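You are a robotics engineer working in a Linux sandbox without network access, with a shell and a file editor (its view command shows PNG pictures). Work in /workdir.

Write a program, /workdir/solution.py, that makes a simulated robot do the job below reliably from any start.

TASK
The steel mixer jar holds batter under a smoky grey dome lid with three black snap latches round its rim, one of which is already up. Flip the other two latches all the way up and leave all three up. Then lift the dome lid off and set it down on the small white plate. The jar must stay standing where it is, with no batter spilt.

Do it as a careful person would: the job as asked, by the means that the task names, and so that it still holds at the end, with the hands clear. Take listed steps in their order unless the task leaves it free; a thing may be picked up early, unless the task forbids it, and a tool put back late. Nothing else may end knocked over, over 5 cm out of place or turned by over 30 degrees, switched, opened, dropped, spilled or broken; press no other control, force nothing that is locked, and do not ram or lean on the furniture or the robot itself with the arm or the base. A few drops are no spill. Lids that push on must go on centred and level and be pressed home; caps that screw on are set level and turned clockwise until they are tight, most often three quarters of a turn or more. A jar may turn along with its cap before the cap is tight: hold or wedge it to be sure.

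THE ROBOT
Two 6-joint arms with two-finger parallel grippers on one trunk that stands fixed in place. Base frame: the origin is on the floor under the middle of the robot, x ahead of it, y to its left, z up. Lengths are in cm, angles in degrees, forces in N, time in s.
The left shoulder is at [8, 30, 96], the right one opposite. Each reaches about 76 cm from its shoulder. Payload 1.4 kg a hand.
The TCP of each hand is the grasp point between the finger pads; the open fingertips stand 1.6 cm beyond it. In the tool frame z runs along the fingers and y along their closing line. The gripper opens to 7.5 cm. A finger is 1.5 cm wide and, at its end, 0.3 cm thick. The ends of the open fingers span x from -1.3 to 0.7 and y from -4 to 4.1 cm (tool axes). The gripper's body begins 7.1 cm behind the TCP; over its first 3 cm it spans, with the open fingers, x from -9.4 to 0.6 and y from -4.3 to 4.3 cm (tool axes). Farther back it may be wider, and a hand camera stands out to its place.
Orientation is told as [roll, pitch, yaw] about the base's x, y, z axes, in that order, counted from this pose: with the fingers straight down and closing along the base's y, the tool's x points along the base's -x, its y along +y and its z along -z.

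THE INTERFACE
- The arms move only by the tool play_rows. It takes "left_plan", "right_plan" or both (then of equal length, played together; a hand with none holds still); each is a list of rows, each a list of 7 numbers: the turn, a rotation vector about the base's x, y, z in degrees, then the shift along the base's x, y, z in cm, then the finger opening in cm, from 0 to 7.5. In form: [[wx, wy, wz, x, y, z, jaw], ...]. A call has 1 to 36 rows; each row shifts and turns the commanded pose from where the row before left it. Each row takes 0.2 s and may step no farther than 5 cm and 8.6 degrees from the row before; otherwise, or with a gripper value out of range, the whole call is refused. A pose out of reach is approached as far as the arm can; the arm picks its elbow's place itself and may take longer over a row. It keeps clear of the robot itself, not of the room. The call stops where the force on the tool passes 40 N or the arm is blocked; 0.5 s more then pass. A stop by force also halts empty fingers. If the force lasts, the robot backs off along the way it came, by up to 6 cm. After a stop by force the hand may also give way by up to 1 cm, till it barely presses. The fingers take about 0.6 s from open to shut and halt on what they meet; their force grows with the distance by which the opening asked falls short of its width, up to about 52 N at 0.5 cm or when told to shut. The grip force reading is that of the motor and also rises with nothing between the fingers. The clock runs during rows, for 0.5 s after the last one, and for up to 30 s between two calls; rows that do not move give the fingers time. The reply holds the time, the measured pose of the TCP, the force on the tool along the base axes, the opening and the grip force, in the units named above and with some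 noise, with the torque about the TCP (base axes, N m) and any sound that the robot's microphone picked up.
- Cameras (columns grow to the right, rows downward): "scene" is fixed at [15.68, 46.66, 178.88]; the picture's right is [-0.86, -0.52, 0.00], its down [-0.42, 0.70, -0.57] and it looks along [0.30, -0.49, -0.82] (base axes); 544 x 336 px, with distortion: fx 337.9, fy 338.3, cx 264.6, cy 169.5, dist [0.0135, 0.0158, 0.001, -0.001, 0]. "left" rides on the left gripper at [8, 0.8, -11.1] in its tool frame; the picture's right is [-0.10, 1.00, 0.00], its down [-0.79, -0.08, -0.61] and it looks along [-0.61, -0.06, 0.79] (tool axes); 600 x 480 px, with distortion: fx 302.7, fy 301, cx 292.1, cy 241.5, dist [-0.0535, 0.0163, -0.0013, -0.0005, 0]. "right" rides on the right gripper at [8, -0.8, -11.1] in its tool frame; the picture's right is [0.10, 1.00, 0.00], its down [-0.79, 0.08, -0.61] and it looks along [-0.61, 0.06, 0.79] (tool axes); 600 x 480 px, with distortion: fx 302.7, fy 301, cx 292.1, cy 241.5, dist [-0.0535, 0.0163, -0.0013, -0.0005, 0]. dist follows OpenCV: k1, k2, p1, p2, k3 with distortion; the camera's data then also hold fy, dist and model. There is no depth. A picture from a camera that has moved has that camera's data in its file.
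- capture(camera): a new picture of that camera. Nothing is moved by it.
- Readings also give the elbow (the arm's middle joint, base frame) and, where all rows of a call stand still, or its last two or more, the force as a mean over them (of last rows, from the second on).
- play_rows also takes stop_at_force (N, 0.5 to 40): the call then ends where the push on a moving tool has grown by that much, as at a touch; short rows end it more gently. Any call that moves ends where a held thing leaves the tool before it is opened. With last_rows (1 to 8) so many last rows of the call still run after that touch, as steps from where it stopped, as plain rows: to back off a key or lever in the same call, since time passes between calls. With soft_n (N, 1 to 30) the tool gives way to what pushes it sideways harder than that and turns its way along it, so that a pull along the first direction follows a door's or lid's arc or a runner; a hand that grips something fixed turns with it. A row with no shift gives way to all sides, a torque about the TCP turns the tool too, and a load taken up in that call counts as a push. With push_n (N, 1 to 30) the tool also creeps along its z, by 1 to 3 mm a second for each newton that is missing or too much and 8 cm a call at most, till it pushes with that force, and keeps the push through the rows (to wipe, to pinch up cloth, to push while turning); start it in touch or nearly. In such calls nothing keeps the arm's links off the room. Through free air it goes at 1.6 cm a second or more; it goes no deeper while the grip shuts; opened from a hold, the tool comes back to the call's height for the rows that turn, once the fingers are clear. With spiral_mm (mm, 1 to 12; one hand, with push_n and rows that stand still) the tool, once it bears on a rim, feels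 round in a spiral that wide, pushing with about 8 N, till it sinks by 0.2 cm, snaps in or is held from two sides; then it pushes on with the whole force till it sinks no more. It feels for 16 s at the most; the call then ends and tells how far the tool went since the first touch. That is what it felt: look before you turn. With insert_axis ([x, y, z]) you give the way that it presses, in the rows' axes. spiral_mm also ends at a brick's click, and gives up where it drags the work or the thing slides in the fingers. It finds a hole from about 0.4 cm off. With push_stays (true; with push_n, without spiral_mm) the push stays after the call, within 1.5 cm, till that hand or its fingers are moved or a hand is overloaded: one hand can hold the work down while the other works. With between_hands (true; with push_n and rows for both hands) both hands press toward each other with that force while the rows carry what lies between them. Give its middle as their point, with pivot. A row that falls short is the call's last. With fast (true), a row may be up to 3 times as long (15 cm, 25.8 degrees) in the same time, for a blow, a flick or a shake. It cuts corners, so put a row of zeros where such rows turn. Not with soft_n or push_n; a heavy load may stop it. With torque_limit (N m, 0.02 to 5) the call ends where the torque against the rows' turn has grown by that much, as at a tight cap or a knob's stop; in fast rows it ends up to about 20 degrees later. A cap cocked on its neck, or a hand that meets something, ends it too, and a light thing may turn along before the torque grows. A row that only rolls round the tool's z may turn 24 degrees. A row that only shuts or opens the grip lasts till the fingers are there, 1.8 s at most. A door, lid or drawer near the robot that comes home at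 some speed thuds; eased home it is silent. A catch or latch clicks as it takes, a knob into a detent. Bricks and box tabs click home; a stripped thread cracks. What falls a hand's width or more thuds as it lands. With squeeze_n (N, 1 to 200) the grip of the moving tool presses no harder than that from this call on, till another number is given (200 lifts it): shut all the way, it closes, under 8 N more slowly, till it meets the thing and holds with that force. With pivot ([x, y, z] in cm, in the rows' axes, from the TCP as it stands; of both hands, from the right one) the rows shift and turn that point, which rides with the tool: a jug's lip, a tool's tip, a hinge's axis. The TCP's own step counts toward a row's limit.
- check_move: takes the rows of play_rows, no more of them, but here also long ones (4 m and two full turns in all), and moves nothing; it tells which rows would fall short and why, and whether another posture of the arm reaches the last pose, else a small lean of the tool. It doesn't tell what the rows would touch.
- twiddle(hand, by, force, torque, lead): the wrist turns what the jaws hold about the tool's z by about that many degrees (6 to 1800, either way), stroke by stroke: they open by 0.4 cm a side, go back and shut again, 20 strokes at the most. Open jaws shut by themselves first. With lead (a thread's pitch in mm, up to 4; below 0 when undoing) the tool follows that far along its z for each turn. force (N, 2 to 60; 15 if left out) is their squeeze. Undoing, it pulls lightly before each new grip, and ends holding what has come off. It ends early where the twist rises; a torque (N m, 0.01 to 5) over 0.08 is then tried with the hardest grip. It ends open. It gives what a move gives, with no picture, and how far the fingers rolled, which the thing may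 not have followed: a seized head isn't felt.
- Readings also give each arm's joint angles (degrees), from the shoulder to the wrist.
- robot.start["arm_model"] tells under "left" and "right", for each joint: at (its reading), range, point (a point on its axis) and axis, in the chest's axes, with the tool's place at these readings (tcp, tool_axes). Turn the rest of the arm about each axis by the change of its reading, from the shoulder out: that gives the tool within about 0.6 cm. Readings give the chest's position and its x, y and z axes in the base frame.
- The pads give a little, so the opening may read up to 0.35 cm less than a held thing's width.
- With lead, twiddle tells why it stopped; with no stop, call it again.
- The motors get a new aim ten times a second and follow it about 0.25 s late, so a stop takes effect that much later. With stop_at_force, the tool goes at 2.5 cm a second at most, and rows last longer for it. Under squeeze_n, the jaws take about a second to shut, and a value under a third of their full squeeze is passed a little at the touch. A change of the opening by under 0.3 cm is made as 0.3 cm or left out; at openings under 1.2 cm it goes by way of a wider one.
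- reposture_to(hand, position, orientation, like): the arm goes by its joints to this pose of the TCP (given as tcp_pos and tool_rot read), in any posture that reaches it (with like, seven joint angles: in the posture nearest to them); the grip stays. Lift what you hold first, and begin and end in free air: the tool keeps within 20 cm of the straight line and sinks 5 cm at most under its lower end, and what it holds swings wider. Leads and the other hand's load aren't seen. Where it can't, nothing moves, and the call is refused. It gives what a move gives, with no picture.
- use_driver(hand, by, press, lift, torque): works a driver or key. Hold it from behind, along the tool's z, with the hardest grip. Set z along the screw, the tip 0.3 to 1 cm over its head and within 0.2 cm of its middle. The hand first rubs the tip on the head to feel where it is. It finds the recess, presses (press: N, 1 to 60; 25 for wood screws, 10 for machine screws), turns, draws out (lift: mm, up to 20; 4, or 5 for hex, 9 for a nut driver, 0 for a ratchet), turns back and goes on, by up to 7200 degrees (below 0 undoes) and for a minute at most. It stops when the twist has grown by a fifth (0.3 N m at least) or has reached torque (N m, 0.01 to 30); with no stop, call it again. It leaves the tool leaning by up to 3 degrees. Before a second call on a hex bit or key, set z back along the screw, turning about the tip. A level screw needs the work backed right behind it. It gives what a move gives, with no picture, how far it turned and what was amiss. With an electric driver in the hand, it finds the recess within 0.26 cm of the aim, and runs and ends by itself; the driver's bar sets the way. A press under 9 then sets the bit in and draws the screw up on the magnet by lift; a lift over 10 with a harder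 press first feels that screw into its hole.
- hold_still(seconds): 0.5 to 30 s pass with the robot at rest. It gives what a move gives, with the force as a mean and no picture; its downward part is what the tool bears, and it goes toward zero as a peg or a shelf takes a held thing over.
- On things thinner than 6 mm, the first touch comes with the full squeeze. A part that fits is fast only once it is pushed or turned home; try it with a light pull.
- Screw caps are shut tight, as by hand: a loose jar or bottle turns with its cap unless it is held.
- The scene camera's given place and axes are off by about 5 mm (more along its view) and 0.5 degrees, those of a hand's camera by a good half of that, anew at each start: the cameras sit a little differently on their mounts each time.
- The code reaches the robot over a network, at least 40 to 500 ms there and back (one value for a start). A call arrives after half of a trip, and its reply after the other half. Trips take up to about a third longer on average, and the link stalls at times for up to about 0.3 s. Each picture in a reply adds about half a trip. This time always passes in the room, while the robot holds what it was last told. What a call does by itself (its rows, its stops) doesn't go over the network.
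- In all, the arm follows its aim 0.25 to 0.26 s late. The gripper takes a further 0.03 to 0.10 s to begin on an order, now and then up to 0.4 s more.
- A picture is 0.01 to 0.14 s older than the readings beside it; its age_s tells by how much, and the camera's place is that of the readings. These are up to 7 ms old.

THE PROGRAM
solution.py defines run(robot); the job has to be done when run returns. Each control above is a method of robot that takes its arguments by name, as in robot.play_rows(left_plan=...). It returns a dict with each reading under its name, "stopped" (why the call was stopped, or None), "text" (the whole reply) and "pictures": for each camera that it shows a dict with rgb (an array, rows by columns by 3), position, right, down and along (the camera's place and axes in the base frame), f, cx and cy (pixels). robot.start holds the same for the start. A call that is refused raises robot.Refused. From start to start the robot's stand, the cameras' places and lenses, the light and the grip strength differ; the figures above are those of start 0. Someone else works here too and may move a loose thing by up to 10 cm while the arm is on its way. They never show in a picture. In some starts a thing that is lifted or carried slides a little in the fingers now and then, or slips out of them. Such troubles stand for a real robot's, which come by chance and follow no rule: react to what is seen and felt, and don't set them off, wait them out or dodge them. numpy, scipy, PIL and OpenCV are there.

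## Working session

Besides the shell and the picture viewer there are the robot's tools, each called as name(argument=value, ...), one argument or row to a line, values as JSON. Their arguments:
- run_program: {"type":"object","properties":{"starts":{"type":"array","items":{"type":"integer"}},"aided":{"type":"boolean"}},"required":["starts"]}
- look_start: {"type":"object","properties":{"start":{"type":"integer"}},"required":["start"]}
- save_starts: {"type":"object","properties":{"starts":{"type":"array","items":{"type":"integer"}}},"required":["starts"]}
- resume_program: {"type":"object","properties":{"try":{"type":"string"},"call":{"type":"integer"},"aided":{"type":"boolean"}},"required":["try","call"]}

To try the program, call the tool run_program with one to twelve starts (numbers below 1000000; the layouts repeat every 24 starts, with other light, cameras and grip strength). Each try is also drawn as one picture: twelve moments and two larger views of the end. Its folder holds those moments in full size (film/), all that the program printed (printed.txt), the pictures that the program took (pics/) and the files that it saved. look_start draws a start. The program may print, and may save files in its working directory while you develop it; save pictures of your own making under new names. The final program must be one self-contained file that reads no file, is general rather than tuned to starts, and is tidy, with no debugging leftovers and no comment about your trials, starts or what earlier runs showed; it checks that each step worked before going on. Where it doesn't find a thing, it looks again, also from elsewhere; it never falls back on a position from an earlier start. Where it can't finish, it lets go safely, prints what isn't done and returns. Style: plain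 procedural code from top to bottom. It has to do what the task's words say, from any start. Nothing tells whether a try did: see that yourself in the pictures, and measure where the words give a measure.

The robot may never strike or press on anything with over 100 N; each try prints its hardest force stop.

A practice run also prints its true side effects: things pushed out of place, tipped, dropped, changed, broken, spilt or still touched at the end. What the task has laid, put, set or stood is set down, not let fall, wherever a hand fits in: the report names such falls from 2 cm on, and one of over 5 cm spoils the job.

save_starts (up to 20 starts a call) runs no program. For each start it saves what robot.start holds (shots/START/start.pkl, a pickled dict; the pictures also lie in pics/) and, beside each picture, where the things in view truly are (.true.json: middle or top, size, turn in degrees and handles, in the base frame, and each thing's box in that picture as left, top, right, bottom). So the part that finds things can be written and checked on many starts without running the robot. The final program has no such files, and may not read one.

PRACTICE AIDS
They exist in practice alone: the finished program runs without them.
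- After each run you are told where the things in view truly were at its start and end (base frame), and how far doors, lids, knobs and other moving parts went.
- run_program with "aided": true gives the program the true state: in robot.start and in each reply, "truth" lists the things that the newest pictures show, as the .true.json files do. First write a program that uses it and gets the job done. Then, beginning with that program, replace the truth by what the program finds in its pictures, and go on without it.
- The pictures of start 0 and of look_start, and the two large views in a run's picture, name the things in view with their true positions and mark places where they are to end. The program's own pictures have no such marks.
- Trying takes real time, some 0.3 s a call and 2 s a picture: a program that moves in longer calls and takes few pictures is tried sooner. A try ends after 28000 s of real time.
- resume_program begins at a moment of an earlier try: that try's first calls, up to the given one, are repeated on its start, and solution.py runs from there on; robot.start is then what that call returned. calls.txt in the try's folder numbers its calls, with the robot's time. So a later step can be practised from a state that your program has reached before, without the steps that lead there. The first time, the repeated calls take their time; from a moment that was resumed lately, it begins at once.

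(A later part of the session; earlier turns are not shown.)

```bash
cd /workdir; python3 -c "
import json,pickle,numpy as np
for s in [22,2,1]:
    t={}
    for c in ['scene','left','right']:
        for x in json.load(open(f'shots/{s}/pics/000_{c}.true.json'))['things']: t[x['name']]=x
    for n,x in t.items():
        if 'potato' not in n: print(x)
    print()
for s in range(40):
    d=pickle.load(open(f'shots/{s}/start.pkl','rb'))
    p=d['pictures']['scene']
    print(s,d['left_tcp_pos'],d['left_tool_rot'],d['right_tcp_pos'],d['right_tool_rot'],d['chest position'],p['position'],p['f'],p['rgb'].shape,d['pictures']['left']['f'],d['pictures']['left']['rgb'].shape)
"
python3 -c "
import pickle,numpy as np,cv2,json
ims=[]
for s in [0,1,2,5,6,7,8,11,14,17,22,23]:
    d=pickle.load(open(f'shots/{s}/start.pkl','rb'))
    im=d['pictures']['scene']['rgb'][:,:,::-1].copy()
    b=[x for x in json.load(open(f'shots/{s}/pics/000_scene.true.json'))['things'] if x['name']=='mixer jar'][0]['box']
    cx,cy=(b[0]+b[2])//2,(b[1]+b[3])//2-8
    im=cv2.resize(im[cy-55:cy+55,cx-50:cx+50],(400,440),interpolation=cv2.INTER_CUBIC)
    cv2.putText(im,str(s),(5,25),0,1,(0,0,255),2)
    ims.append(im)
cv2.imwrite(f'pics/z.png',np.vstack([np.hstack(ims[i:i+4]) for i in (0,4,8)]))
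"
```

```text
{'name': 'back lid clamp', 'centre': [51.7, -5.9, 107.8], 'handles': [[51.4, -6.4, 106.0]], 'moves': 'turns', 'axis': [-0.85, 0.53, 0.0], 'pivot': [52.1, -5.2, 109.7], 'now': -0.0, 'shut_open': [0.0, 115.0]}
{'name': 'right lid clamp', 'centre': [51.8, 8.0, 107.8], 'handles': [[51.6, 8.5, 106.0]], 'moves': 'turns', 'axis': [0.86, 0.51, 0.0], 'pivot': [52.3, 7.3, 109.7], 'now': -0.0, 'shut_open': [0.0, 115.0]}
{'name': 'mixer jar', 'centre': [57.4, 0.7, 99.4], 'size': [19.2, 16.0, 17.2], 'yaw': -13.0, 'tilt': 0, 'foot_top_z': [90.8, 108.0], 'handles': [[66.3, -1.4, 100.0]], 'box': [511, 365, 603, 487]}
{'name': 'side plate', 'centre': [44.0, 27.0, 91.0], 'size': [18.0, 17.7, 2.0], 'yaw': -90.0, 'tilt': 0, 'foot_top_z': [90.0, 92.0]}
{'name': 'dome lid', 'centre': [56.0, 1.0, 111.7], 'size': [15.6, 15.7, 9.0], 'yaw': -13.0, 'tilt': 0, 'foot_top_z': [107.2, 116.2]}
{'name': 'lid stopper', 'centre': [56.3, 0.9, 117.1], 'size': [6.0, 5.5, 2.9], 'yaw': -13.0, 'tilt': 0, 'foot_top_z': [115.7, 118.6]}
{'name': 'black board', 'centre': [62.0, 1.9, 90.4], 'size': [21.2, 26.3, 0.8], 'yaw': -50.0, 'tilt': 0, 'foot_top_z': [90.0, 90.8], 'box': [460, 344, 603, 445]}
{'name': 'front lid clamp', 'centre': [64.6, 0.9, 111.3], 'handles': [[66.1, 0.9, 112.5]], 'moves': 'turns', 'axis': [-0.01, -1.0, 0.0], 'pivot': [63.3, 0.9, 109.7], 'now': 114.8, 'shut_open': [0.0, 115.0]}

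{'name': 'back lid clamp', 'centre': [51.7, -5.9, 107.8], 'handles': [[51.4, -6.4, 106.0]], 'moves': 'turns', 'axis': [-0.85, 0.53, 0.0], 'pivot': [52.1, -5.2, 109.7], 'now': -0.0, 'shut_open': [0.0, 115.0]}
{'name': 'right lid clamp', 'centre': [51.8, 8.0, 107.8], 'handles': [[51.6, 8.5, 106.0]], 'moves': 'turns', 'axis': [0.86, 0.51, 0.0], 'pivot': [52.3, 7.3, 109.7], 'now': -0.0, 'shut_open': [0.0, 115.0]}
{'name': 'mixer jar', 'centre': [57.4, 0.7, 99.4], 'size': [19.2, 16.0, 17.2], 'yaw': -13.0, 'tilt': 0, 'foot_top_z': [90.8, 108.0], 'handles': [[66.3, -1.4, 100.0]], 'box': [507, 341, 603, 488]}
{'name': 'side plate', 'centre': [44.0, 27.0, 91.0], 'size': [18.0, 17.7, 2.0], 'yaw': -90.0, 'tilt': 0, 'foot_top_z': [90.0, 92.0]}
{'name': 'dome lid', 'centre': [56.0, 1.0, 111.7], 'size': [15.6, 15.7, 9.0], 'yaw': -13.0, 'tilt': 0, 'foot_top_z': [107.2, 116.2]}
{'name': 'lid stopper', 'centre': [56.3, 0.9, 117.1], 'size': [6.0, 5.5, 2.9], 'yaw': -13.0, 'tilt': 0, 'foot_top_z': [115.7, 118.6]}
{'name': 'purple spoon', 'centre': [69.9, 32.2, 90.7], 'size': [18.6, 3.5, 1.5], 'yaw': -6.0, 'tilt': 0, 'foot_top_z': [90.0, 91.5]}
{'name': 'black board', 'centre': [62.0, 1.9, 90.4], 'size': [21.2, 26.3, 0.8], 'yaw': -50.0, 'tilt': 0, 'foot_top_z': [90.0, 90.8], 'box': [466, 320, 602, 418]}

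{'name': 'back lid clamp', 'centre': [51.7, -10.9, 107.8], 'handles': [[51.4, -11.4, 106.0]], 'moves': 'turns', 'axis': [-0.85, 0.53, 0.0], 'pivot': [52.1, -10.2, 109.7], 'now': -0.0, 'shut_open': [0.0, 115.0], 'box': [575, 481, 592, 487]}
{'name': 'right lid clamp', 'centre': [51.8, 3.0, 107.8], 'handles': [[51.6, 3.5, 106.0]], 'moves': 'turns', 'axis': [0.86, 0.51, 0.0], 'pivot': [52.3, 2.3, 109.7], 'now': -0.0, 'shut_open': [0.0, 115.0]}
{'name': 'mixer jar', 'centre': [57.4, -4.3, 99.4], 'size': [19.2, 16.0, 17.2], 'yaw': -13.0, 'tilt': 0, 'foot_top_z': [90.8, 108.0], 'handles': [[66.3, -6.4, 100.0]], 'box': [495, 358, 603, 488]}
{'name': 'side plate', 'centre': [44.0, 22.0, 91.0], 'size': [18.0, 17.7, 2.0], 'yaw': -90.0, 'tilt': 0, 'foot_top_z': [90.0, 92.0]}
{'name': 'purple spoon', 'centre': [69.9, 27.2, 90.7], 'size': [18.6, 3.5, 1.5], 'yaw': -6.0, 'tilt': 0, 'foot_top_z': [90.0, 91.5]}
{'name': 'dome lid', 'centre': [56.0, -4.0, 111.7], 'size': [15.6, 15.7, 9.0], 'yaw': -13.0, 'tilt': 0, 'foot_top_z': [107.2, 116.2]}
{'name': 'lid stopper', 'centre': [56.3, -4.1, 117.1], 'size': [6.0, 5.5, 2.9], 'yaw': -13.0, 'tilt': 0, 'foot_top_z': [115.7, 118.6]}

0 [30.7, 30.09, 88.44] [-0.4, -0.3, 0.2] [30.64, -30.02, 88.43] [0.4, -0.2, -0.1] [0.01, -0.0, 96.0] [ 15.68  46.66 178.88] 337.9 (336, 544, 3) 302.7 (480, 600, 3)
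1 [30.42, 29.82, 103.3] [-0.3, 0.2, -0.6] [23.62, -46.19, 103.41] [-0.2, 0.2, -0.5] [0.02, 0.01, 95.99] [ 11.11 -52.14 190.21] 309.6 (336, 544, 3) 302.7 (480, 600, 3)
2 [30.56, 29.99, 103.27] [-0.4, 0.0, 0.0] [23.68, -46.24, 103.45] [-0.4, 0.0, -0.2] [0.01, 0.0, 96.0] [ 17.68  52.31 179.87] 384.1 (336, 544, 3) 302.7 (480, 600, 3)
3 [30.64, 29.86, 88.48] [-0.3, -0.2, -0.3] [30.64, -29.87, 88.44] [0.3, -0.3, 0.5] [-0.0, -0.01, 96.0] [ 21.81  53.71 176.66] 337.8 (336, 544, 3) 302.7 (480, 600, 3)
4 [30.64, 30.2, 103.32] [0.2, -0.2, 0.1] [23.51, -46.11, 103.39] [0.0, 0.5, -0.5] [0.0, 0.0, 96.0] [  1.73 -43.99 189.59] 319.7 (336, 544, 3) 302.7 (480, 600, 3)
5 [30.31, 30.02, 103.24] [-0.4, 0.8, 0.0] [23.82, -46.17, 103.46] [-0.1, -0.4, -0.4] [0.01, 0.0, 96.01] [  6.08 -66.72 173.78] 303.2 (336, 544, 3) 302.7 (480, 600, 3)
6 [30.72, 30.03, 88.55] [0.4, -0.4, -0.5] [30.67, -29.84, 88.49] [0.4, -0.4, 0.8] [0.01, -0.01, 95.99] [ 26.64  67.08 165.12] 332.2 (336, 544, 3) 302.7 (480, 600, 3)
7 [29.79, 24.4, 103.38] [-0.5, 0.1, -0.1] [23.77, -46.16, 103.45] [0.0, -0.4, -0.3] [-0.01, 0.01, 95.98] [ -0.44 -54.64 179.16] 308.7 (336, 544, 3) 302.7 (480, 600, 3)
8 [30.63, 29.83, 103.2] [-0.3, -0.1, -0.5] [23.39, -46.17, 103.43] [-0.3, 0.9, -0.2] [-0.0, 0.0, 96.01] [ 24.19  42.   190.52] 453.6 (336, 544, 3) 302.7 (480, 600, 3)
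9 [30.59, 30.12, 88.51] [0.0, -0.1, 0.0] [30.69, -30.32, 88.44] [-0.7, -0.3, 0.0] [-0.01, -0.02, 96.01] [  6.82  78.14 197.44] 453.6 (336, 544, 3) 302.7 (480, 600, 3)
10 [30.59, 30.23, 103.34] [0.3, -0.2, 0.0] [24.21, -46.48, 103.39] [-0.9, -1.4, -0.1] [0.0, 0.01, 95.99] [  9.11  66.57 212.08] 453.6 (336, 544, 3) 302.7 (480, 600, 3)
11 [23.65, 46.26, 103.45] [0.5, 0.1, 0.3] [23.89, -46.22, 103.46] [-0.3, -0.7, -0.3] [0.01, 0.0, 96.01] [  6.14  73.19 169.94] 329.5 (336, 544, 3) 302.7 (480, 600, 3)
12 [30.54, 30.21, 103.32] [0.3, 0.0, -0.1] [23.68, -46.29, 103.48] [-0.5, 0.0, -0.3] [-0.0, -0.0, 95.99] [ 20.93 -70.34 179.66] 453.6 (336, 544, 3) 302.7 (480, 600, 3)
13 [30.54, 30.27, 103.28] [0.5, 0.0, 0.0] [23.47, -46.1, 103.41] [0.0, 0.7, -0.6] [-0.01, 0.0, 96.0] [ -3.8  -95.24 194.9 ] 450.5 (336, 544, 3) 302.7 (480, 600, 3)
14 [30.56, 29.78, 103.28] [-0.4, 0.0, -0.6] [23.67, -46.29, 103.43] [-0.5, 0.1, -0.3] [-0.0, 0.0, 96.0] [  4.59 -52.91 185.51] 298.0 (336, 544, 3) 302.7 (480, 600, 3)
15 [30.66, 30.13, 103.36] [0.4, -0.3, -0.3] [24.14, -46.6, 103.48] [-1.4, -1.3, -0.1] [-0.0, -0.01, 96.01] [ -8.96  49.89 160.39] 393.8 (336, 544, 3) 302.7 (480, 600, 3)
16 [30.62, 29.76, 103.34] [-0.2, -0.3, -0.6] [23.68, -46.24, 103.43] [-0.3, 0.0, -0.3] [-0.01, -0.01, 96.0] [  0.33  52.16 168.18] 384.1 (336, 544, 3) 302.7 (480, 600, 3)
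17 [30.61, 30.01, 103.2] [-0.5, -0.1, 0.0] [23.68, -46.3, 103.47] [-0.5, -0.1, -0.2] [-0.01, 0.0, 95.99] [  3.88 -59.77 179.1 ] 300.4 (336, 544, 3) 302.7 (480, 600, 3)
18 [31.07, 30.07, 103.28] [0.4, -1.4, -0.4] [23.71, -46.26, 103.38] [-0.3, 0.0, -0.2] [0.0, 0.01, 96.0] [-18.85 -83.97 194.89] 453.6 (336, 544, 3) 302.7 (480, 600, 3)
19 [30.55, 30.02, 103.23] [-0.3, 0.1, 0.0] [23.68, -46.32, 103.47] [-0.7, 0.0, -0.2] [0.01, 0.0, 96.0] [ 24.37 -59.27 189.69] 453.6 (336, 544, 3) 302.7 (480, 600, 3)
20 [30.61, 29.74, 103.38] [-0.4, -0.4, -0.5] [23.69, -46.31, 103.44] [-0.6, -0.1, -0.3] [-0.02, 0.01, 95.99] [ -6.31  67.13 203.84] 453.6 (336, 544, 3) 302.7 (480, 600, 3)
21 [30.66, 30.03, 103.31] [-0.4, -0.3, 0.0] [23.74, -46.17, 103.42] [-0.1, -0.1, -0.3] [0.01, -0.01, 96.01] [ -0.94 -70.18 165.21] 311.4 (336, 544, 3) 302.7 (480, 600, 3)
22 [29.86, 24.39, 103.38] [-0.5, -0.1, 0.0] [23.79, -46.16, 103.48] [-0.1, -0.5, -0.3] [-0.0, 0.01, 96.0] [ 28.27  45.02 184.2 ] 453.6 (336, 544, 3) 302.7 (480, 600, 3)
23 [30.63, 30.23, 103.2] [0.3, -0.2, 0.0] [23.69, -46.34, 103.48] [-0.7, 0.0, -0.2] [-0.0, 0.0, 95.99] [ -8.06 -96.56 188.3 ] 453.6 (336, 544, 3) 302.7 (480, 600, 3)
24 [30.68, 30.29, 88.48] [0.3, -0.4, 0.1] [30.63, -29.78, 88.44] [0.4, -0.3, 0.4] [0.01, 0.01, 95.99] [ 10.64  53.51 170.32] 326.5 (336, 544, 3) 302.7 (480, 600, 3)
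25 [30.3, 30.02, 103.24] [-0.4, 0.8, -0.1] [23.52, -45.92, 103.4] [0.5, 0.3, -0.5] [-0.0, -0.01, 96.02] [ -3.77 -67.29 167.01] 319.4 (336, 544, 3) 302.7 (480, 600, 3)
26 [30.45, 30.05, 103.28] [0.2, 0.3, -0.2] [23.81, -46.12, 103.47] [0.0, -0.4, -0.2] [0.01, 0.01, 96.0] [ -2.21 -63.41 171.06] 306.8 (336, 544, 3) 302.7 (480, 600, 3)
27 [30.66, 29.8, 88.47] [-0.3, -0.3, -0.4] [30.64, -29.85, 88.42] [0.3, -0.3, 0.5] [-0.0, -0.0, 96.0] [-11.4  -81.5  180.92] 444.5 (336, 544, 3) 302.7 (480, 600, 3)
28 [30.59, 30.23, 103.36] [0.4, -0.3, 0.0] [23.62, -46.2, 103.45] [-0.3, 0.2, -0.3] [0.0, 0.01, 96.0] [  1.14 -51.92 184.66] 310.6 (336, 544, 3) 302.7 (480, 600, 3)
29 [30.32, 30.01, 103.23] [-0.4, 0.9, 0.0] [23.71, -46.32, 103.47] [-0.6, -0.1, -0.3] [-0.0, 0.02, 96.0] [  2.01 -64.92 172.82] 304.4 (336, 544, 3) 302.7 (480, 600, 3)
30 [30.69, 30.03, 88.55] [0.4, -0.4, -0.5] [30.69, -30.03, 88.47] [0.4, -0.4, 0.4] [-0.0, 0.0, 95.99] [  6.28 -46.88 172.85] 306.8 (336, 544, 3) 302.7 (480, 600, 3)
31 [30.44, 29.99, 103.34] [-0.5, 0.2, 0.0] [23.77, -46.16, 103.46] [0.0, -0.4, -0.4] [-0.01, 0.02, 96.0] [  4.91 -73.1  166.1 ] 320.0 (336, 544, 3) 302.7 (480, 600, 3)
32 [30.61, 30.2, 103.18] [0.2, -0.1, 0.0] [23.43, -46.1, 103.43] [0.0, 0.8, -0.3] [0.01, -0.01, 96.0] [ 18.84  41.73 189.25] 453.6 (336, 544, 3) 302.7 (480, 600, 3)
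33 [30.62, 30.02, 88.5] [0.4, -0.1, -0.5] [30.69, -30.22, 88.44] [-0.4, -0.3, 0.0] [0.01, -0.0, 96.0] [ 19.46  69.28 157.43] 326.5 (336, 544, 3) 302.7 (480, 600, 3)
34 [30.6, 29.91, 103.35] [-0.3, -0.3, -0.3] [24.12, -46.63, 103.46] [-1.3, -1.2, -0.2] [0.01, -0.01, 96.01] [-29.54 -83.53 182.79] 453.6 (336, 544, 3) 302.7 (480, 600, 3)
35 [23.64, 46.26, 103.45] [0.5, 0.1, 0.3] [23.87, -46.24, 103.46] [-0.3, -0.7, -0.3] [-0.01, -0.01, 95.99] [-16.77 -97.7  181.57] 453.6 (336, 544, 3) 302.7 (480, 600, 3)
36 [30.54, 30.2, 103.26] [0.3, 0.0, -0.1] [23.79, -46.12, 103.37] [0.1, -0.3, -0.4] [-0.01, -0.01, 96.03] [  4.24  48.36 175.79] 364.1 (336, 544, 3) 302.7 (480, 600, 3)
37 [30.56, 29.99, 103.28] [0.5, 0.0, -0.7] [23.48, -46.09, 103.4] [0.0, 0.6, -0.6] [0.0, 0.01, 96.0] [  5.45 -92.36 203.01] 442.2 (336, 544, 3) 302.7 (480, 600, 3)
38 [30.55, 30.14, 103.26] [0.3, 0.0, -0.2] [23.65, -46.27, 103.42] [-0.4, 0.1, -0.3] [-0.0, -0.01, 96.0] [  6.39 -57.83 183.13] 297.7 (336, 544, 3) 302.7 (480, 600, 3)
39 [30.67, 30.14, 103.33] [0.1, -0.4, -0.1] [24.25, -46.46, 103.47] [-0.9, -1.6, -0.1] [0.02, 0.0, 96.0] [  6.63  51.75 173.26] 378.1 (336, 544, 3) 302.7 (480, 600, 3)
```

View /workdir/pics/z.png

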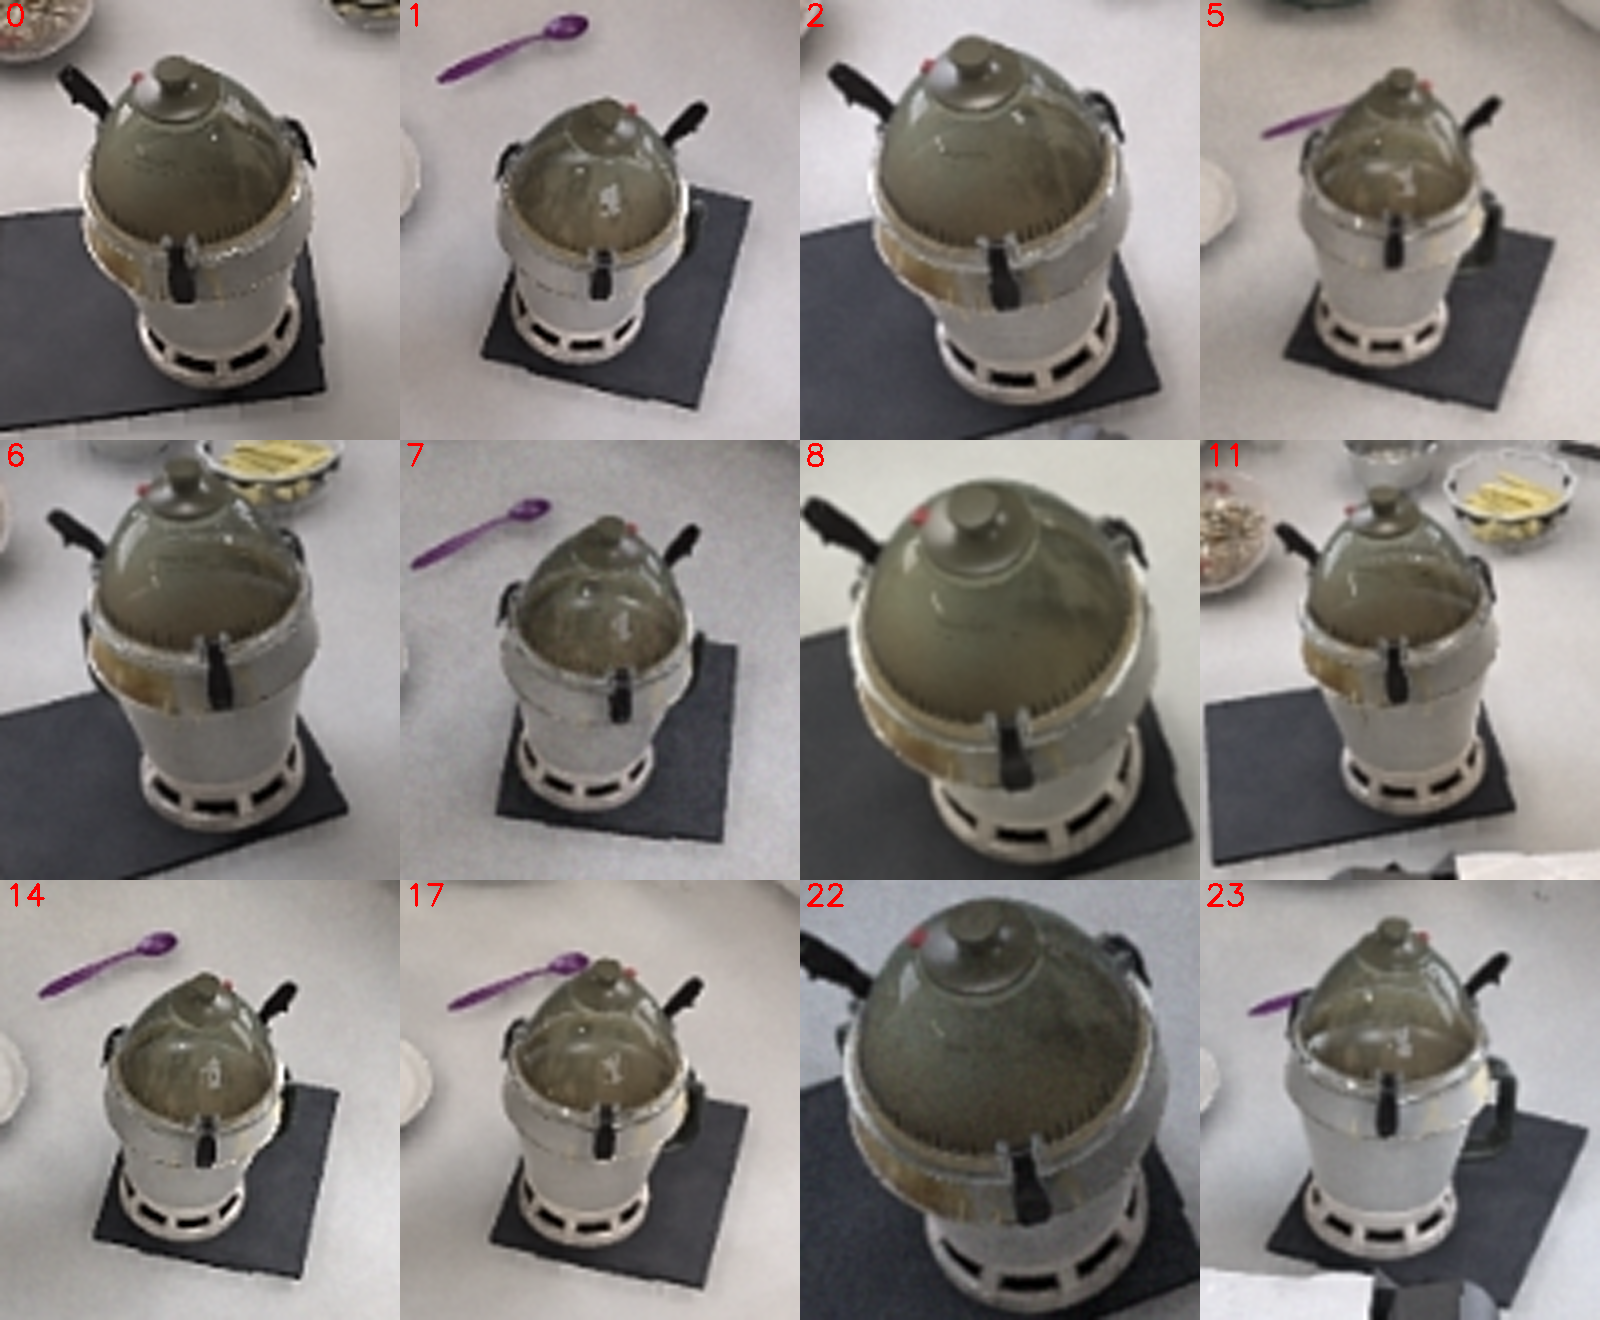

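```bash
mkdir -p /workdir/dev; cd /workdir/dev; cat > kin.py <<'E'
import numpy as np, pickle
from scipy.spatial.transform import Rotation as Rot
from scipy.optimize import least_squares
R0=np.diag([-1.,1,-1])
def rpy(r): return Rot.from_euler('xyz',r,degrees=True).as_matrix()@R0
def torpy(R): return Rot.from_matrix(R@R0).as_euler('xyz',degrees=True)
D=pickle.load(open('/workdir/shots/0/start.pkl','rb'))
def fk(side,q,pts=False):
    m=D['arm_model'][side]
    R=np.eye(3);t=np.zeros(3);P=[]
    for i in range(7):
        a=np.array(m['axis'][i]);p=np.array(m['point'][i])
        P.append(R@p+t+[0,0,96])
        if not a.any(): continue
        Ri=Rot.from_rotvec(a/np.linalg.norm(a)*np.radians(q[i]-m['at'][i])).as_matrix()
        t=R@(p-Ri@p)+t;R=R@Ri
    A=np.array(m['tool_axes']).T
    o=(R@np.array(m['tcp'])+t+[0,0,96],R@A)
    return o+(np.array(P),) if pts else o
def ik(side,p,R,q0=None):
    m=D['arm_model'][side]
    idx=[0,1,3,4,5,6]
    lo=np.array(m['range'])[idx,0];hi=np.array(m['range'])[idx,1]
    q0=np.array(m['at'] if q0 is None else q0,float)
    def f(x):
        q=np.zeros(7);q[idx]=x
        pp,RR=fk(side,q)
        return np.r_[pp-p,Rot.from_matrix(RR@R.T).as_rotvec()*20]
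    r=least_squares(f,np.clip(q0[idx],lo+.1,hi-.1),bounds=(lo,hi))
    q=np.zeros(7);q[idx]=r.x
    return q,np.linalg.norm(r.fun)
if __name__=='__main__':
    np.set_printoptions(precision=1,suppress=True)
    for p,r in [([56,1,118],[0,0,0]),([56,1,118],[0,0,-30]),([61,1,118],[0,0,-30]),([61,1,125],[0,0,-30]),([61,1,125],[0,-20,-30]),([56,1,130],[0,-20,-30]),([51,9,106],[0,0,-60]),([51,9,106],[0,-30,-60]),([51,9,106],[0,-60,-60]),([51,9,106],[0,-90,-60]),([51,9,106],[0,-110,-60]),([51,9,106],[0,-90,-40]),([56,9,106],[0,-90,-60]),([56,4,106],[0,-45,-60]),([44,27,100],[0,0,0]),([44,27,100],[0,-30,0])]:
        print(p,r,*ik('left',np.array(p,float),rpy(r)))
E
python3 kin.py
```

```text
[56, 1, 118] [0, 0, 0] [27.3 45.7  0.  13.8 84.6 88.1 31.6] 16.62029820234285
[56, 1, 118] [0, 0, -30] [30.1 45.7  0.  13.8 83.6 90.   0.1] 17.022044018833117
[61, 1, 118] [0, 0, -30] [28.  47.9  0.  13.8 76.4 90.1 -2.4] 19.07718927898981
[61, 1, 125] [0, 0, -30] [28.  43.1  0.  13.7 74.2 90.2 -2.5] 22.213882690825795
[61, 1, 125] [0, -20, -30] [27.7 42.8  0.  13.8 66.1 89.2 -1.8] 16.824096390973004
[56, 1, 130] [0, -20, -30] [30.1 36.8  0.  13.8 70.8 90.   0.1] 17.482288409806642
[51, 9, 106] [0, 0, -60] [ 28.1  45.2   0.   29.7  88.   91.  -33.4] 7.5305410032276825
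[51, 9, 106] [0, -30, -60] [ 21.8  49.2   0.   16.5  88.   72.  -33.9] 0.799820850536487
[51, 9, 106] [0, -60, -60] [ 15.   16.2   0.   84.3  28.7  52.3 -26.5] 2.6289951335164674e-14
[51, 9, 106] [0, -90, -60] [ 10.2  11.8   0.  118.9 -40.8  40.2   0. ] 6.836779389822857e-13
[51, 9, 106] [0, -110, -60] [  9.8  24.8   0.  125.6 -88.   43.6  20.8] 0.5457358692655495
[51, 9, 106] [0, -90, -40] [ 17.7   4.9   0.  127.1 -42.   67.7   0. ] 5.740081197801367e-14
[56, 9, 106] [0, -90, -60] [  9.   21.6   0.  105.9 -37.5  39.    0. ] 1.012502805906462e-12
[56, 4, 106] [0, -45, -60] [ 22.1  54.2   0.   13.8  72.3  64.3 -28.3] 0.5930520896718778
[44, 27, 100] [0, 0, 0] [ 4.  34.4  0.  55.7 88.  90.   4.1] 0.8318184929413726
[44, 27, 100] [0, -30, 0] [ 5.1  5.9  0.  96.1 48.  92.6  4.4] 9.188774131965612e-15
```

```bash
cd /workdir/dev; cat > lib0.py <<'E'
import numpy as np, pickle, cv2
from scipy.spatial.transform import Rotation as Rot
np.set_printoptions(precision=2,suppress=True,linewidth=160)
R0=np.diag([-1.,1,-1])
def rpy(r): return Rot.from_euler('xyz',r,degrees=True).as_matrix()@R0
def torpy(R): return Rot.from_matrix(R@R0).as_euler('xyz',degrees=True)
S={}
def init(robot):
    S['r']=robot; S['last']=robot.start; S['log']=[]
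    for h in ('left','right'):
        S[h]=[np.array(robot.start[h+'_tcp_pos'],float),rpy(robot.start[h+'_tool_rot']),robot.start[h+'_grip_width']]
        S[h][2]=min(S[h][2],7.5)
def rows_to(h,p,R,jaw,step=3.,turn=6.):
    p0,Rc,j0=S[h]
    p=p0 if p is None else np.array(p,float); R=Rc if R is None else R; jaw=j0 if jaw is None else jaw
    w=np.degrees(Rot.from_matrix(R@Rc.T).as_rotvec())
    n=int(max(1,np.ceil(np.linalg.norm(p-p0)/step),np.ceil(np.linalg.norm(w)/turn)))
    S[h]=[p,R,jaw]
    return [[*map(float,w/n),*map(float,(p-p0)/n),float(jaw)]]*n
def show(h,r,tag=''):
    print(tag,h,'t',r['time'],'cmd',S[h][0],torpy(S[h][1]),'got',r[h+'_tcp_pos'],r[h+'_tool_rot'],'F',r[h+'_ft_force'],'w',r[h+'_grip_width'],r[h+'_finger_force'],'q',r[h+'_joint angles'],r['stopped'] or '',[l for l in r['text'].split('\n') if 'sound' in l or 'heard' in l or 'microphone' in l])
def go(h,p=None,R=None,jaw=None,step=3.,turn=6.,still=0,tag='',**kw):
    rows=rows_to(h,p,R,jaw,step,turn)
    rows+=[[0,0,0,0,0,0,float(S[h][2])]]*still
    for i in range(0,len(rows),36):
        r=S['r'].play_rows(**{h+'_plan':rows[i:i+36]},**kw)
        if r['stopped']: break
    S['last']=r; show(h,r,tag)
    return r
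def snap(c,tag):
    r=S['r'].capture(camera=c)
    S['log'].append((tag,c,r))
    return r
def save():
    pickle.dump(S['log'],open('log.pkl','wb'))
def truth(name):
    for r in [x[2] for x in S['log'][::-1]]+[S['last'],S['r'].start]:
        t=r.get('truth') or []
        if isinstance(t,dict): t=t.get('things',t)
        for x in t:
            if x['name']==name: return x
E
cat > e1.py <<'E'
def run(robot):
    init(robot)
    print(robot.start.get('truth'))
    C=np.array([56,1,0.])
    h='left'
    r=go(h,[32,28,112],rpy([0,-30,-20])); print(r['text']); print(r.keys(), r['pictures'].keys())
    def view(h,az,pitch,d,z,tag):
        u=np.array([np.cos(np.radians(az)),np.sin(np.radians(az)),0])
        go(h,C-u*d+[0,0,z],rpy([0,pitch,az]),still=2)
        snap(h,tag)
    view(h,-59,-55,18,112,'a')
    view(h,-59,-60,12,109,'b')
    view(h,-59,-70,12,104,'b2')
    view(h,-25,-65,12,109,'c')
    view(h,-15,-65,12,109,'d')
    view(h,-40,-60,12,118,'e')
    view(h,-35,-60,6,124,'f')
    snap('scene','s')
    view(h,-35,-60,22,120,'g')
    h='right'
    go(h,[32,-30,112],rpy([0,-30,20]))
    view(h,58,-55,18,112,'a')
    view(h,58,-60,12,109,'b')
    view(h,20,-65,12,109,'c')
    view(h,35,-60,8,120,'f')
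    snap('scene','s')
    save()
E
cat lib0.py e1.py > ../solution.py
```

```text
(no output)
```

run_program(
  starts=[2],
  aided=true,
)

```text
start 2: the program ran to its end; ended at 29 s after 28 calls; force stops 0; side effects: none; picture: runs/003_start2/film.png
truly, at the start (base frame, cm): back lid clamp middle [51.7, -5.9, 107.8], turned to -0.0 degrees (shut 0.0, open 115.0); right lid clamp middle [51.8, 8.0, 107.8], turned to -0.0 degrees (shut 0.0, open 115.0); mixer jar middle [57.4, 0.7, 99.4], turned -13.0 degrees; side plate middle [44.0, 27.0, 91.0], turned -90.0 degrees; dome lid middle [56.0, 1.0, 111.7], turned -13.0 degrees; lid stopper middle [56.3, 0.9, 117.1], turned -13.0 degrees; potato stick middle [64.0, -37.5, 93.3], turned 58.0 degrees; purple spoon middle [69.9, 32.2, 90.7], turned -6.0 degrees; potato stick middle [65.6, -42.3, 92.2], turned -17.0 degrees; potato stick middle [66.1, -40.5, 92.9], turned -2.0 degrees; black board middle [62.0, 1.9, 90.4], turned -50.0 degrees; potato stick middle [66.7, -43.5, 92.5], turned -5.0 degrees; potato stick middle [66.9, -39.2, 92.1], turned -20.0 degrees
truly, at the end (base frame, cm): back lid clamp middle [51.7, -5.9, 107.8], turned to -0.0 degrees (shut 0.0, open 115.0); right lid clamp middle [51.8, 8.0, 107.8], turned to -0.0 degrees (shut 0.0, open 115.0); mixer jar middle [57.4, 0.7, 99.4], turned -13.0 degrees; lid stopper middle [56.3, 0.9, 117.1], turned -13.0 degrees; dome lid middle [56.0, 1.0, 111.7], turned -13.0 degrees; front lid clamp middle [64.6, 0.9, 111.3], turned to 114.8 degrees (shut 0.0, open 115.0); side plate middle [44.0, 27.0, 91.0], turned -90.0 degrees; black board middle [62.0, 1.9, 90.4], turned -50.0 degrees
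truly, parts that move: back lid clamp turns from 0 (shut) to 115 (open) degrees: -0 at the start, -0 to -0 on the way, -0 at the end; right lid clamp turns from 0 (shut) to 115 (open) degrees: -0 at the start, -0 to -0 on the way, -0 at the end; front lid clamp turns from 0 (shut) to 115 (open) degrees: 114.8 at the start, 114.8 to 114.8 on the way, 114.8 at the end
ight_elbow', "left joints allow a turn about the tool's z of", 'chest position', 'chest axes', 'truth', 'pictures']) dict_keys([])
 left t 4.4 cmd [ 46.73  16.43 112.  ] [  0. -55. -59.] got [46.41, 16.87, 111.86] [-1.3, -54.4, -57.3] F [-4.1, 0.6, -3.2] w 7.49 0.1 q [6.1, 9.9, 0.0, 73.5, 56.3, 49.6, -36.5]  []
 left t 6.2 cmd [ 49.82  11.29 109.  ] [  0. -60. -59.] got [49.82, 11.44, 109.81] [1.2, -60.3, -60.3] F [-0.4, 1.8, 2.0] w 7.49 0.0 q [12.2, 12.8, 0.0, 79.9, 37.0, 50.7, -28.4]  []
 left t 7.7 cmd [ 49.82  11.29 104.  ] [  0. -70. -59.] got [50.23, 11.48, 103.6] [0.0, -69.3, -58.9] F [4.7, -0.3, 1.5] w 7.49 0.0 q [10.0, 9.5, 0.0, 105.0, 5.4, 45.2, -22.1]  []
 left t 10.1 cmd [ 45.12   6.07 109.  ] [  0. -65. -25.] got [45.17, 6.04, 108.82] [0.2, -64.9, -25.6] F [-0.4, 0.4, -3.1] w 7.49 0.1 q [33.8, -2.4, 0.0, 104.7, 12.9, 97.6, 3.5]  []
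 left t 11.7 cmd [ 44.41   4.11 109.  ] [  0. -65. -15.] got [44.34, 4.19, 109.01] [0.2, -65.2, -15.4] F [-2.3, 2.6, -3.0] w 7.49 0.0 q [41.2, 0.4, 0.0, 101.2, 15.6, 113.4, 11.5]  []
 left t 13.8 cmd [ 46.81   8.71 118.  ] [  0. -60. -40.] got [46.72, 8.92, 117.96] [0.1, -60.3, -39.9] F [-4.7, 0.9, -4.6] w 7.49 0.0 q [22.9, 7.0, 0.0, 69.3, 44.4, 75.4, -8.6]  []
 left t 15.2 cmd [ 51.09   4.44 124.  ] [  0. -60. -35.] got [50.13, 5.92, 121.94] [0.1, -59.4, -36.6] F [2.1, -0.4, 1.3] w 7.49 0.1 q [26.2, 34.3, 0.0, 16.3, 70.4, 81.2, -5.3]  []
 left t 17.7 cmd [ 37.98  13.62 120.  ] [  0. -60. -35.] got [36.84, 14.94, 117.38] [-0.6, -59.0, -35.7] F [-0.7, -0.5, -4.9] w 7.49 0.0 q [20.5, -16.7, 0.0, 91.1, 47.6, 76.5, -8.0]  []
 right t 19.9 cmd [ 32. -30. 112.] [  0. -30.  20.] got [31.82, -30.18, 111.64] [0.1, -29.2, 19.9] F [1.2, -2.7, 0.3] w 7.49 0.1 q [-4.4, -11.1, 0.0, 83.9, 80.3, 78.3, -21.5]  []
 right t 22.5 cmd [ 46.46 -14.26 112.  ] [  0. -55.  58.] got [46.04, -14.48, 111.99] [0.1, -54.7, 56.9] F [-7.3, -0.8, -5.1] w 7.49 0.0 q [10.4, 8.0, 0.0, 76.4, 51.5, 53.6, -31.4]  []
 right t 24.2 cmd [ 49.64  -9.18 109.  ] [ -0. -60.  58.] got [49.5, -9.44, 109.6] [-0.8, -60.3, 58.7] F [-0.2, -2.0, 2.0] w 7.49 0.0 q [15.4, 12.3, 0.0, 81.4, 33.9, 54.2, -24.7]  []
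 right t 26.8 cmd [ 44.72  -3.1  109.  ] [ -0. -65.  20.] got [44.88, -3.14, 108.94] [-0.8, -64.7, 20.7] F [2.1, 1.5, 2.2] w 7.49 0.0 q [40.3, 2.0, 0.0, 99.5, 15.3, 108.4, 8.7]  []
 right t 28.8 cmd [ 49.45  -3.59 120.  ] [ -0. -60.  35.] got [49.48, -3.48, 120.64] [0.1, -60.8, 34.4] F [-5.4, -3.7, -5.8] w 7.49 0.2 q [30.3, 23.9, 0.0, 40.3, 55.0, 86.3, -2.0]  []
```

```bash
cd /workdir; ls runs/003_start2 runs/003_start2/pics; cut -c1-900 runs/003_start2/printed.txt | head -40; cat runs/003_start2/calls.txt | cut -c1-200 | head; cat > dev/mont.py <<'E'
import sys,cv2,numpy as np
def mont(files,out,cols=3,w=600,h=480):
    ims=[]
    for f in files:
        im=cv2.imread(f) if isinstance(f,str) else f
        if isinstance(f,str) and ('left' in f or 'right' in f): im=im[::-1,::-1].copy()
        s=min(w/im.shape[1],h/im.shape[0]); im=cv2.resize(im,None,fx=s,fy=s,interpolation=cv2.INTER_CUBIC)
        c=np.zeros((h,w,3),np.uint8); c[:im.shape[0],:im.shape[1]]=im[:h,:w]
        if isinstance(f,str): cv2.putText(c,f.split('/')[-1],(5,20),0,.6,(0,0,255),2)
        ims.append(c)
    while len(ims)%cols: ims.append(np.zeros((h,w,3),np.uint8))
    cv2.imwrite(out,np.vstack([np.hstack(ims[i:i+cols]) for i in range(0,len(ims),cols)]))
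if __name__=='__main__':
    mont(sys.argv[2:],sys.argv[1])
E
python3 dev/mont.py pics/a.png $(ls runs/003_start2/pics/*left.png | tail -n +1)
```

```text
runs/003_start2:
calls.txt
film
film.png
log.pkl
pics
printed.txt
solution.py

runs/003_start2/pics:
000_left.json
000_left.png
000_right.json
000_right.png
000_scene.json
000_scene.png
003_left.json
003_left.png
006_left.json
006_left.png
008_left.json
008_left.png
010_left.json
010_left.png
013_left.json
013_left.png
015_left.json
015_left.png
017_left.json
017_left.png
018_scene.json
018_scene.png
020_left.json
020_left.png
024_right.json
024_right.png
026_right.json
026_right.png
028_right.json
028_right.png
031_right.json
031_right.png
032_scene.json
032_scene.png
[{'name': 'back lid clamp', 'centre': [51.7, -5.9, 107.8], 'handles': [[51.4, -6.4, 106.0]], 'moves': 'turns', 'axis': [-0.85, 0.53, 0.0], 'pivot': [52.1, -5.2, 109.7], 'now': -0.0, 'shut_open': [0.0, 115.0]}, {'name': 'right lid clamp', 'centre': [51.8, 8.0, 107.8], 'handles': [[51.6, 8.5, 106.0]], 'moves': 'turns', 'axis': [0.86, 0.51, 0.0], 'pivot': [52.3, 7.3, 109.7], 'now': -0.0, 'shut_open': [0.0, 115.0]}, {'name': 'mixer jar', 'centre': [57.4, 0.7, 99.4], 'size': [19.2, 16.0, 17.2], 'yaw': -13.0, 'tilt': 0, 'foot_top_z': [90.8, 108.0], 'handles': [[66.3, -1.4, 100.0]]}, {'name': 'side plate', 'centre': [44.0, 27.0, 91.0], 'size': [18.0, 17.7, 2.0], 'yaw': -90.0, 'tilt': 0, 'foot_top_z': [90.0, 92.0]}, {'name': 'dome lid', 'centre': [56.0, 1.0, 111.7], 'size': [15.6, 15.7, 9.0], 'yaw': -13.0, 'tilt': 0, 'foot_top_z': [107.2, 116.2]}, {'name': 'lid stopper', 'centre': [56.3, 0.9, 11
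 left t 1.8 cmd [ 32.  28. 112.] [ -0. -30. -20.] got [31.9, 28.11, 111.66] [-0.3, -29.0, -19.7] F [-0.6, -0.1, -1.7] w 7.49 0.1 q [1.0, -11.1, 0.0, 83.8, 79.7, 80.8, -16.5]  []
time: 1.8
left_tcp_pos: [31.9, 28.11, 111.66]
left_tool_rot: [-0.3, -29.0, -19.7]
left_ft_force: [-0.6, -0.1, -1.7]
left_wrist_torque: [0.04, 0.03, 0.07]
left_grip_width: 7.49
left_finger_force: 0.1
left_joint angles: [1.0, -11.1, 0.0, 83.8, 79.7, 80.8, -16.5]
left_elbow: [2.91, 30.09, 121.91]
right_tcp_pos: [23.68, -46.24, 103.45]
right_tool_rot: [-0.4, 0.0, -0.2]
right_ft_force: [0.0, 0.5, 0.2]
right_wrist_torque: [0.0, -0.02, -0.02]
right_grip_width: 7.49
right_finger_force: 0.0
right_joint angles: [-36.2, 1.3, 0.0, 90.8, 87.6, 90.3, -36.0]
right_elbow: [8.11, -31.5, 122.39]
left joints allow a turn about the tool's z of: [100.0, -140.0]
chest position: [0.01, 0.0, 96.0]
chest axes: [[1.0, 0.0, 0.0], [0.0, 1.0, 0.0], [0.0, 0.0, 1.0]]
dict_keys(['stopped', 'text', 'time', 'left_tcp_pos', 'left_tool_rot', 'left_ft_force', 'left_wrist_torque', 'left_grip_width', 'left_finger_force', 'left_joint angles', 'left_elbow', 'right_tcp_pos', 'right_tool_rot', 'right_ft_force', 'right_wrist_torque', 'right_grip_width', 'right_finger_force', 'right_joint angles', 'right_elbow', "left joints allow a turn about the tool's z of", 'chest position', 'chest axes', 'truth', 'pictures']) dict_keys([])
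 left t 4.4 cmd [ 46.73  16.43 112.  ] [  0. -55. -59.] got [46.41, 16.87, 111.86] [-1.3, -54.4, -57.3] F [-4.1, 0.6, -3.2] w 7.49 0.1 q [6.1, 9.9, 0.0, 73.5, 56.3, 49.6, -36.5]  []
 left t 6.2 cmd [ 49.82  11.29 109.  ] [  0. -60. -59.] got [49.82, 11.44, 109.81] [1.2, -60.3, -60.3] F [-0.4, 1.8, 2.0] w 7.49 0.0 q [12.2, 12.8, 0.0, 79.9, 37.0, 50.7, -28.4]  []
 left t 7.7 cmd [ 49.82  11.29 104.  ] [  0. -70. -59.] got [50.23, 11.48, 103.6] [0.0, -69.3, -58.9] F [4.7, -0.3, 1.5] w 7.49 0.0 q [10.0, 9.5, 0.0, 105.0, 5.4, 45.2, -22.1]  []
 left t 10.1 cmd [ 45.12   6.07 109.  ] [  0. -65. -25.] got [45.17, 6.04, 108.82] [0.2, -64.9, -25.6] F [-0.4, 0.4, -3.1] w 7.49 0.1 q [33.8, -2.4, 0.0, 104.7, 12.9, 97.6, 3.5]  []
 left t 11.7 cmd [ 44.41   4.11 109.  ] [  0. -65. -15.] got [44.34, 4.19, 109.01] [0.2, -65.2, -15.4] F [-2.3, 2.6, -3.0] w 7.49 0.0 q [41.2, 0.4, 0.0, 101.2, 15.6, 113.4, 11.5]  []
 left t 13.8 cmd [ 46.81   8.71 118.  ] [  0. -60. -40.] got [46.72, 8.92, 117.96] [0.1, -60.3, -39.9] F [-4.7, 0.9, -4.6] w 7.49 0.0 q [22.9, 7.0, 0.0, 69.3, 44.4, 75.4, -8.6]  []
 left t 15.2 cmd [ 51.09   4.44 124.  ] [  0. -60. -35.] got [50.13, 5.92, 121.94] [0.1, -59.4, -36.6] F [2.1, -0.4, 1.3] w 7.49 0.1 q [26.2, 34.3, 0.0, 16.3, 70.4, 81.2, -5.3]  []
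 left t 17.7 cmd [ 37.98  13.62 120.  ] [  0. -60. -35.] got [36.84, 14.94, 117.38] [-0.6, -59.0, -35.7] F [-0.7, -0.5, -4.9] w 7.49 0.0 q [20.5, -16.7, 0.0, 91.1, 47.6, 76.5, -8.0]  []
 right t 19.9 cmd [ 32. -30. 112.] [  0. -30.  20.] got [31.82, -30.18, 111.64] [0.1, -29.2, 19.9] F [1.2, -2.7, 0.3] w 7.49 0.1 q [-4.4, -11.1, 0.0, 83.9, 80.3, 78.3, -21.5]  []
 right t 22.5 cmd [ 46.46 -14.26 112.  ] [  0. -55.  58.] got [46.04, -14.48, 111.99] [0.1, -54.7, 56.9] F [-7.3, -0.8, -5.1] w 7.49 0.0 q [10.4, 8.0, 0.0, 76.4, 51.5, 53.6, -31.4]  []
 right t 24.2 cmd [ 49.64  -9.18 109.  ] [ -0. -60.  58.] got [49.5, -9.44, 109.6] [-0.8, -60.3, 58.7] F [-0.2, -2.0, 2.0] w 7.49 0.0 q [15.4, 12.3, 0.0, 81.4, 33.9, 54.2, -24.7]  []
 right t 26.8 cmd [ 44.72  -3.1  109.  ] [ -0. -65.  20.] got [44.88, -3.14, 108.94] [-0.8, -64.7, 20.7] F [2.1, 1.5, 2.2] w 7.49 0.0 q [40.3, 2.0, 0.0, 99.5, 15.3, 108.4, 8.7]  []
 right t 28.8 cmd [ 49.45  -3.59 120.  ] [ -0. -60.  35.] got [49.48, -3.48, 120.64] [0.1, -60.8, 34.4] F [-5.4, -3.7, -5.8] w 7.49 0.2 q [30.3, 23.9, 0.0, 40.3, 55.0, 86.3, -2.0]  []
1 1.8 s play_rows
2 4.4 s play_rows
3 4.5 s capture
4 6.2 s play_rows
5 6.3 s capture
6 7.7 s play_rows
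7 7.8 s capture
8 10.1 s play_rows
9 10.2 s capture
10 11.7 s play_rows
```

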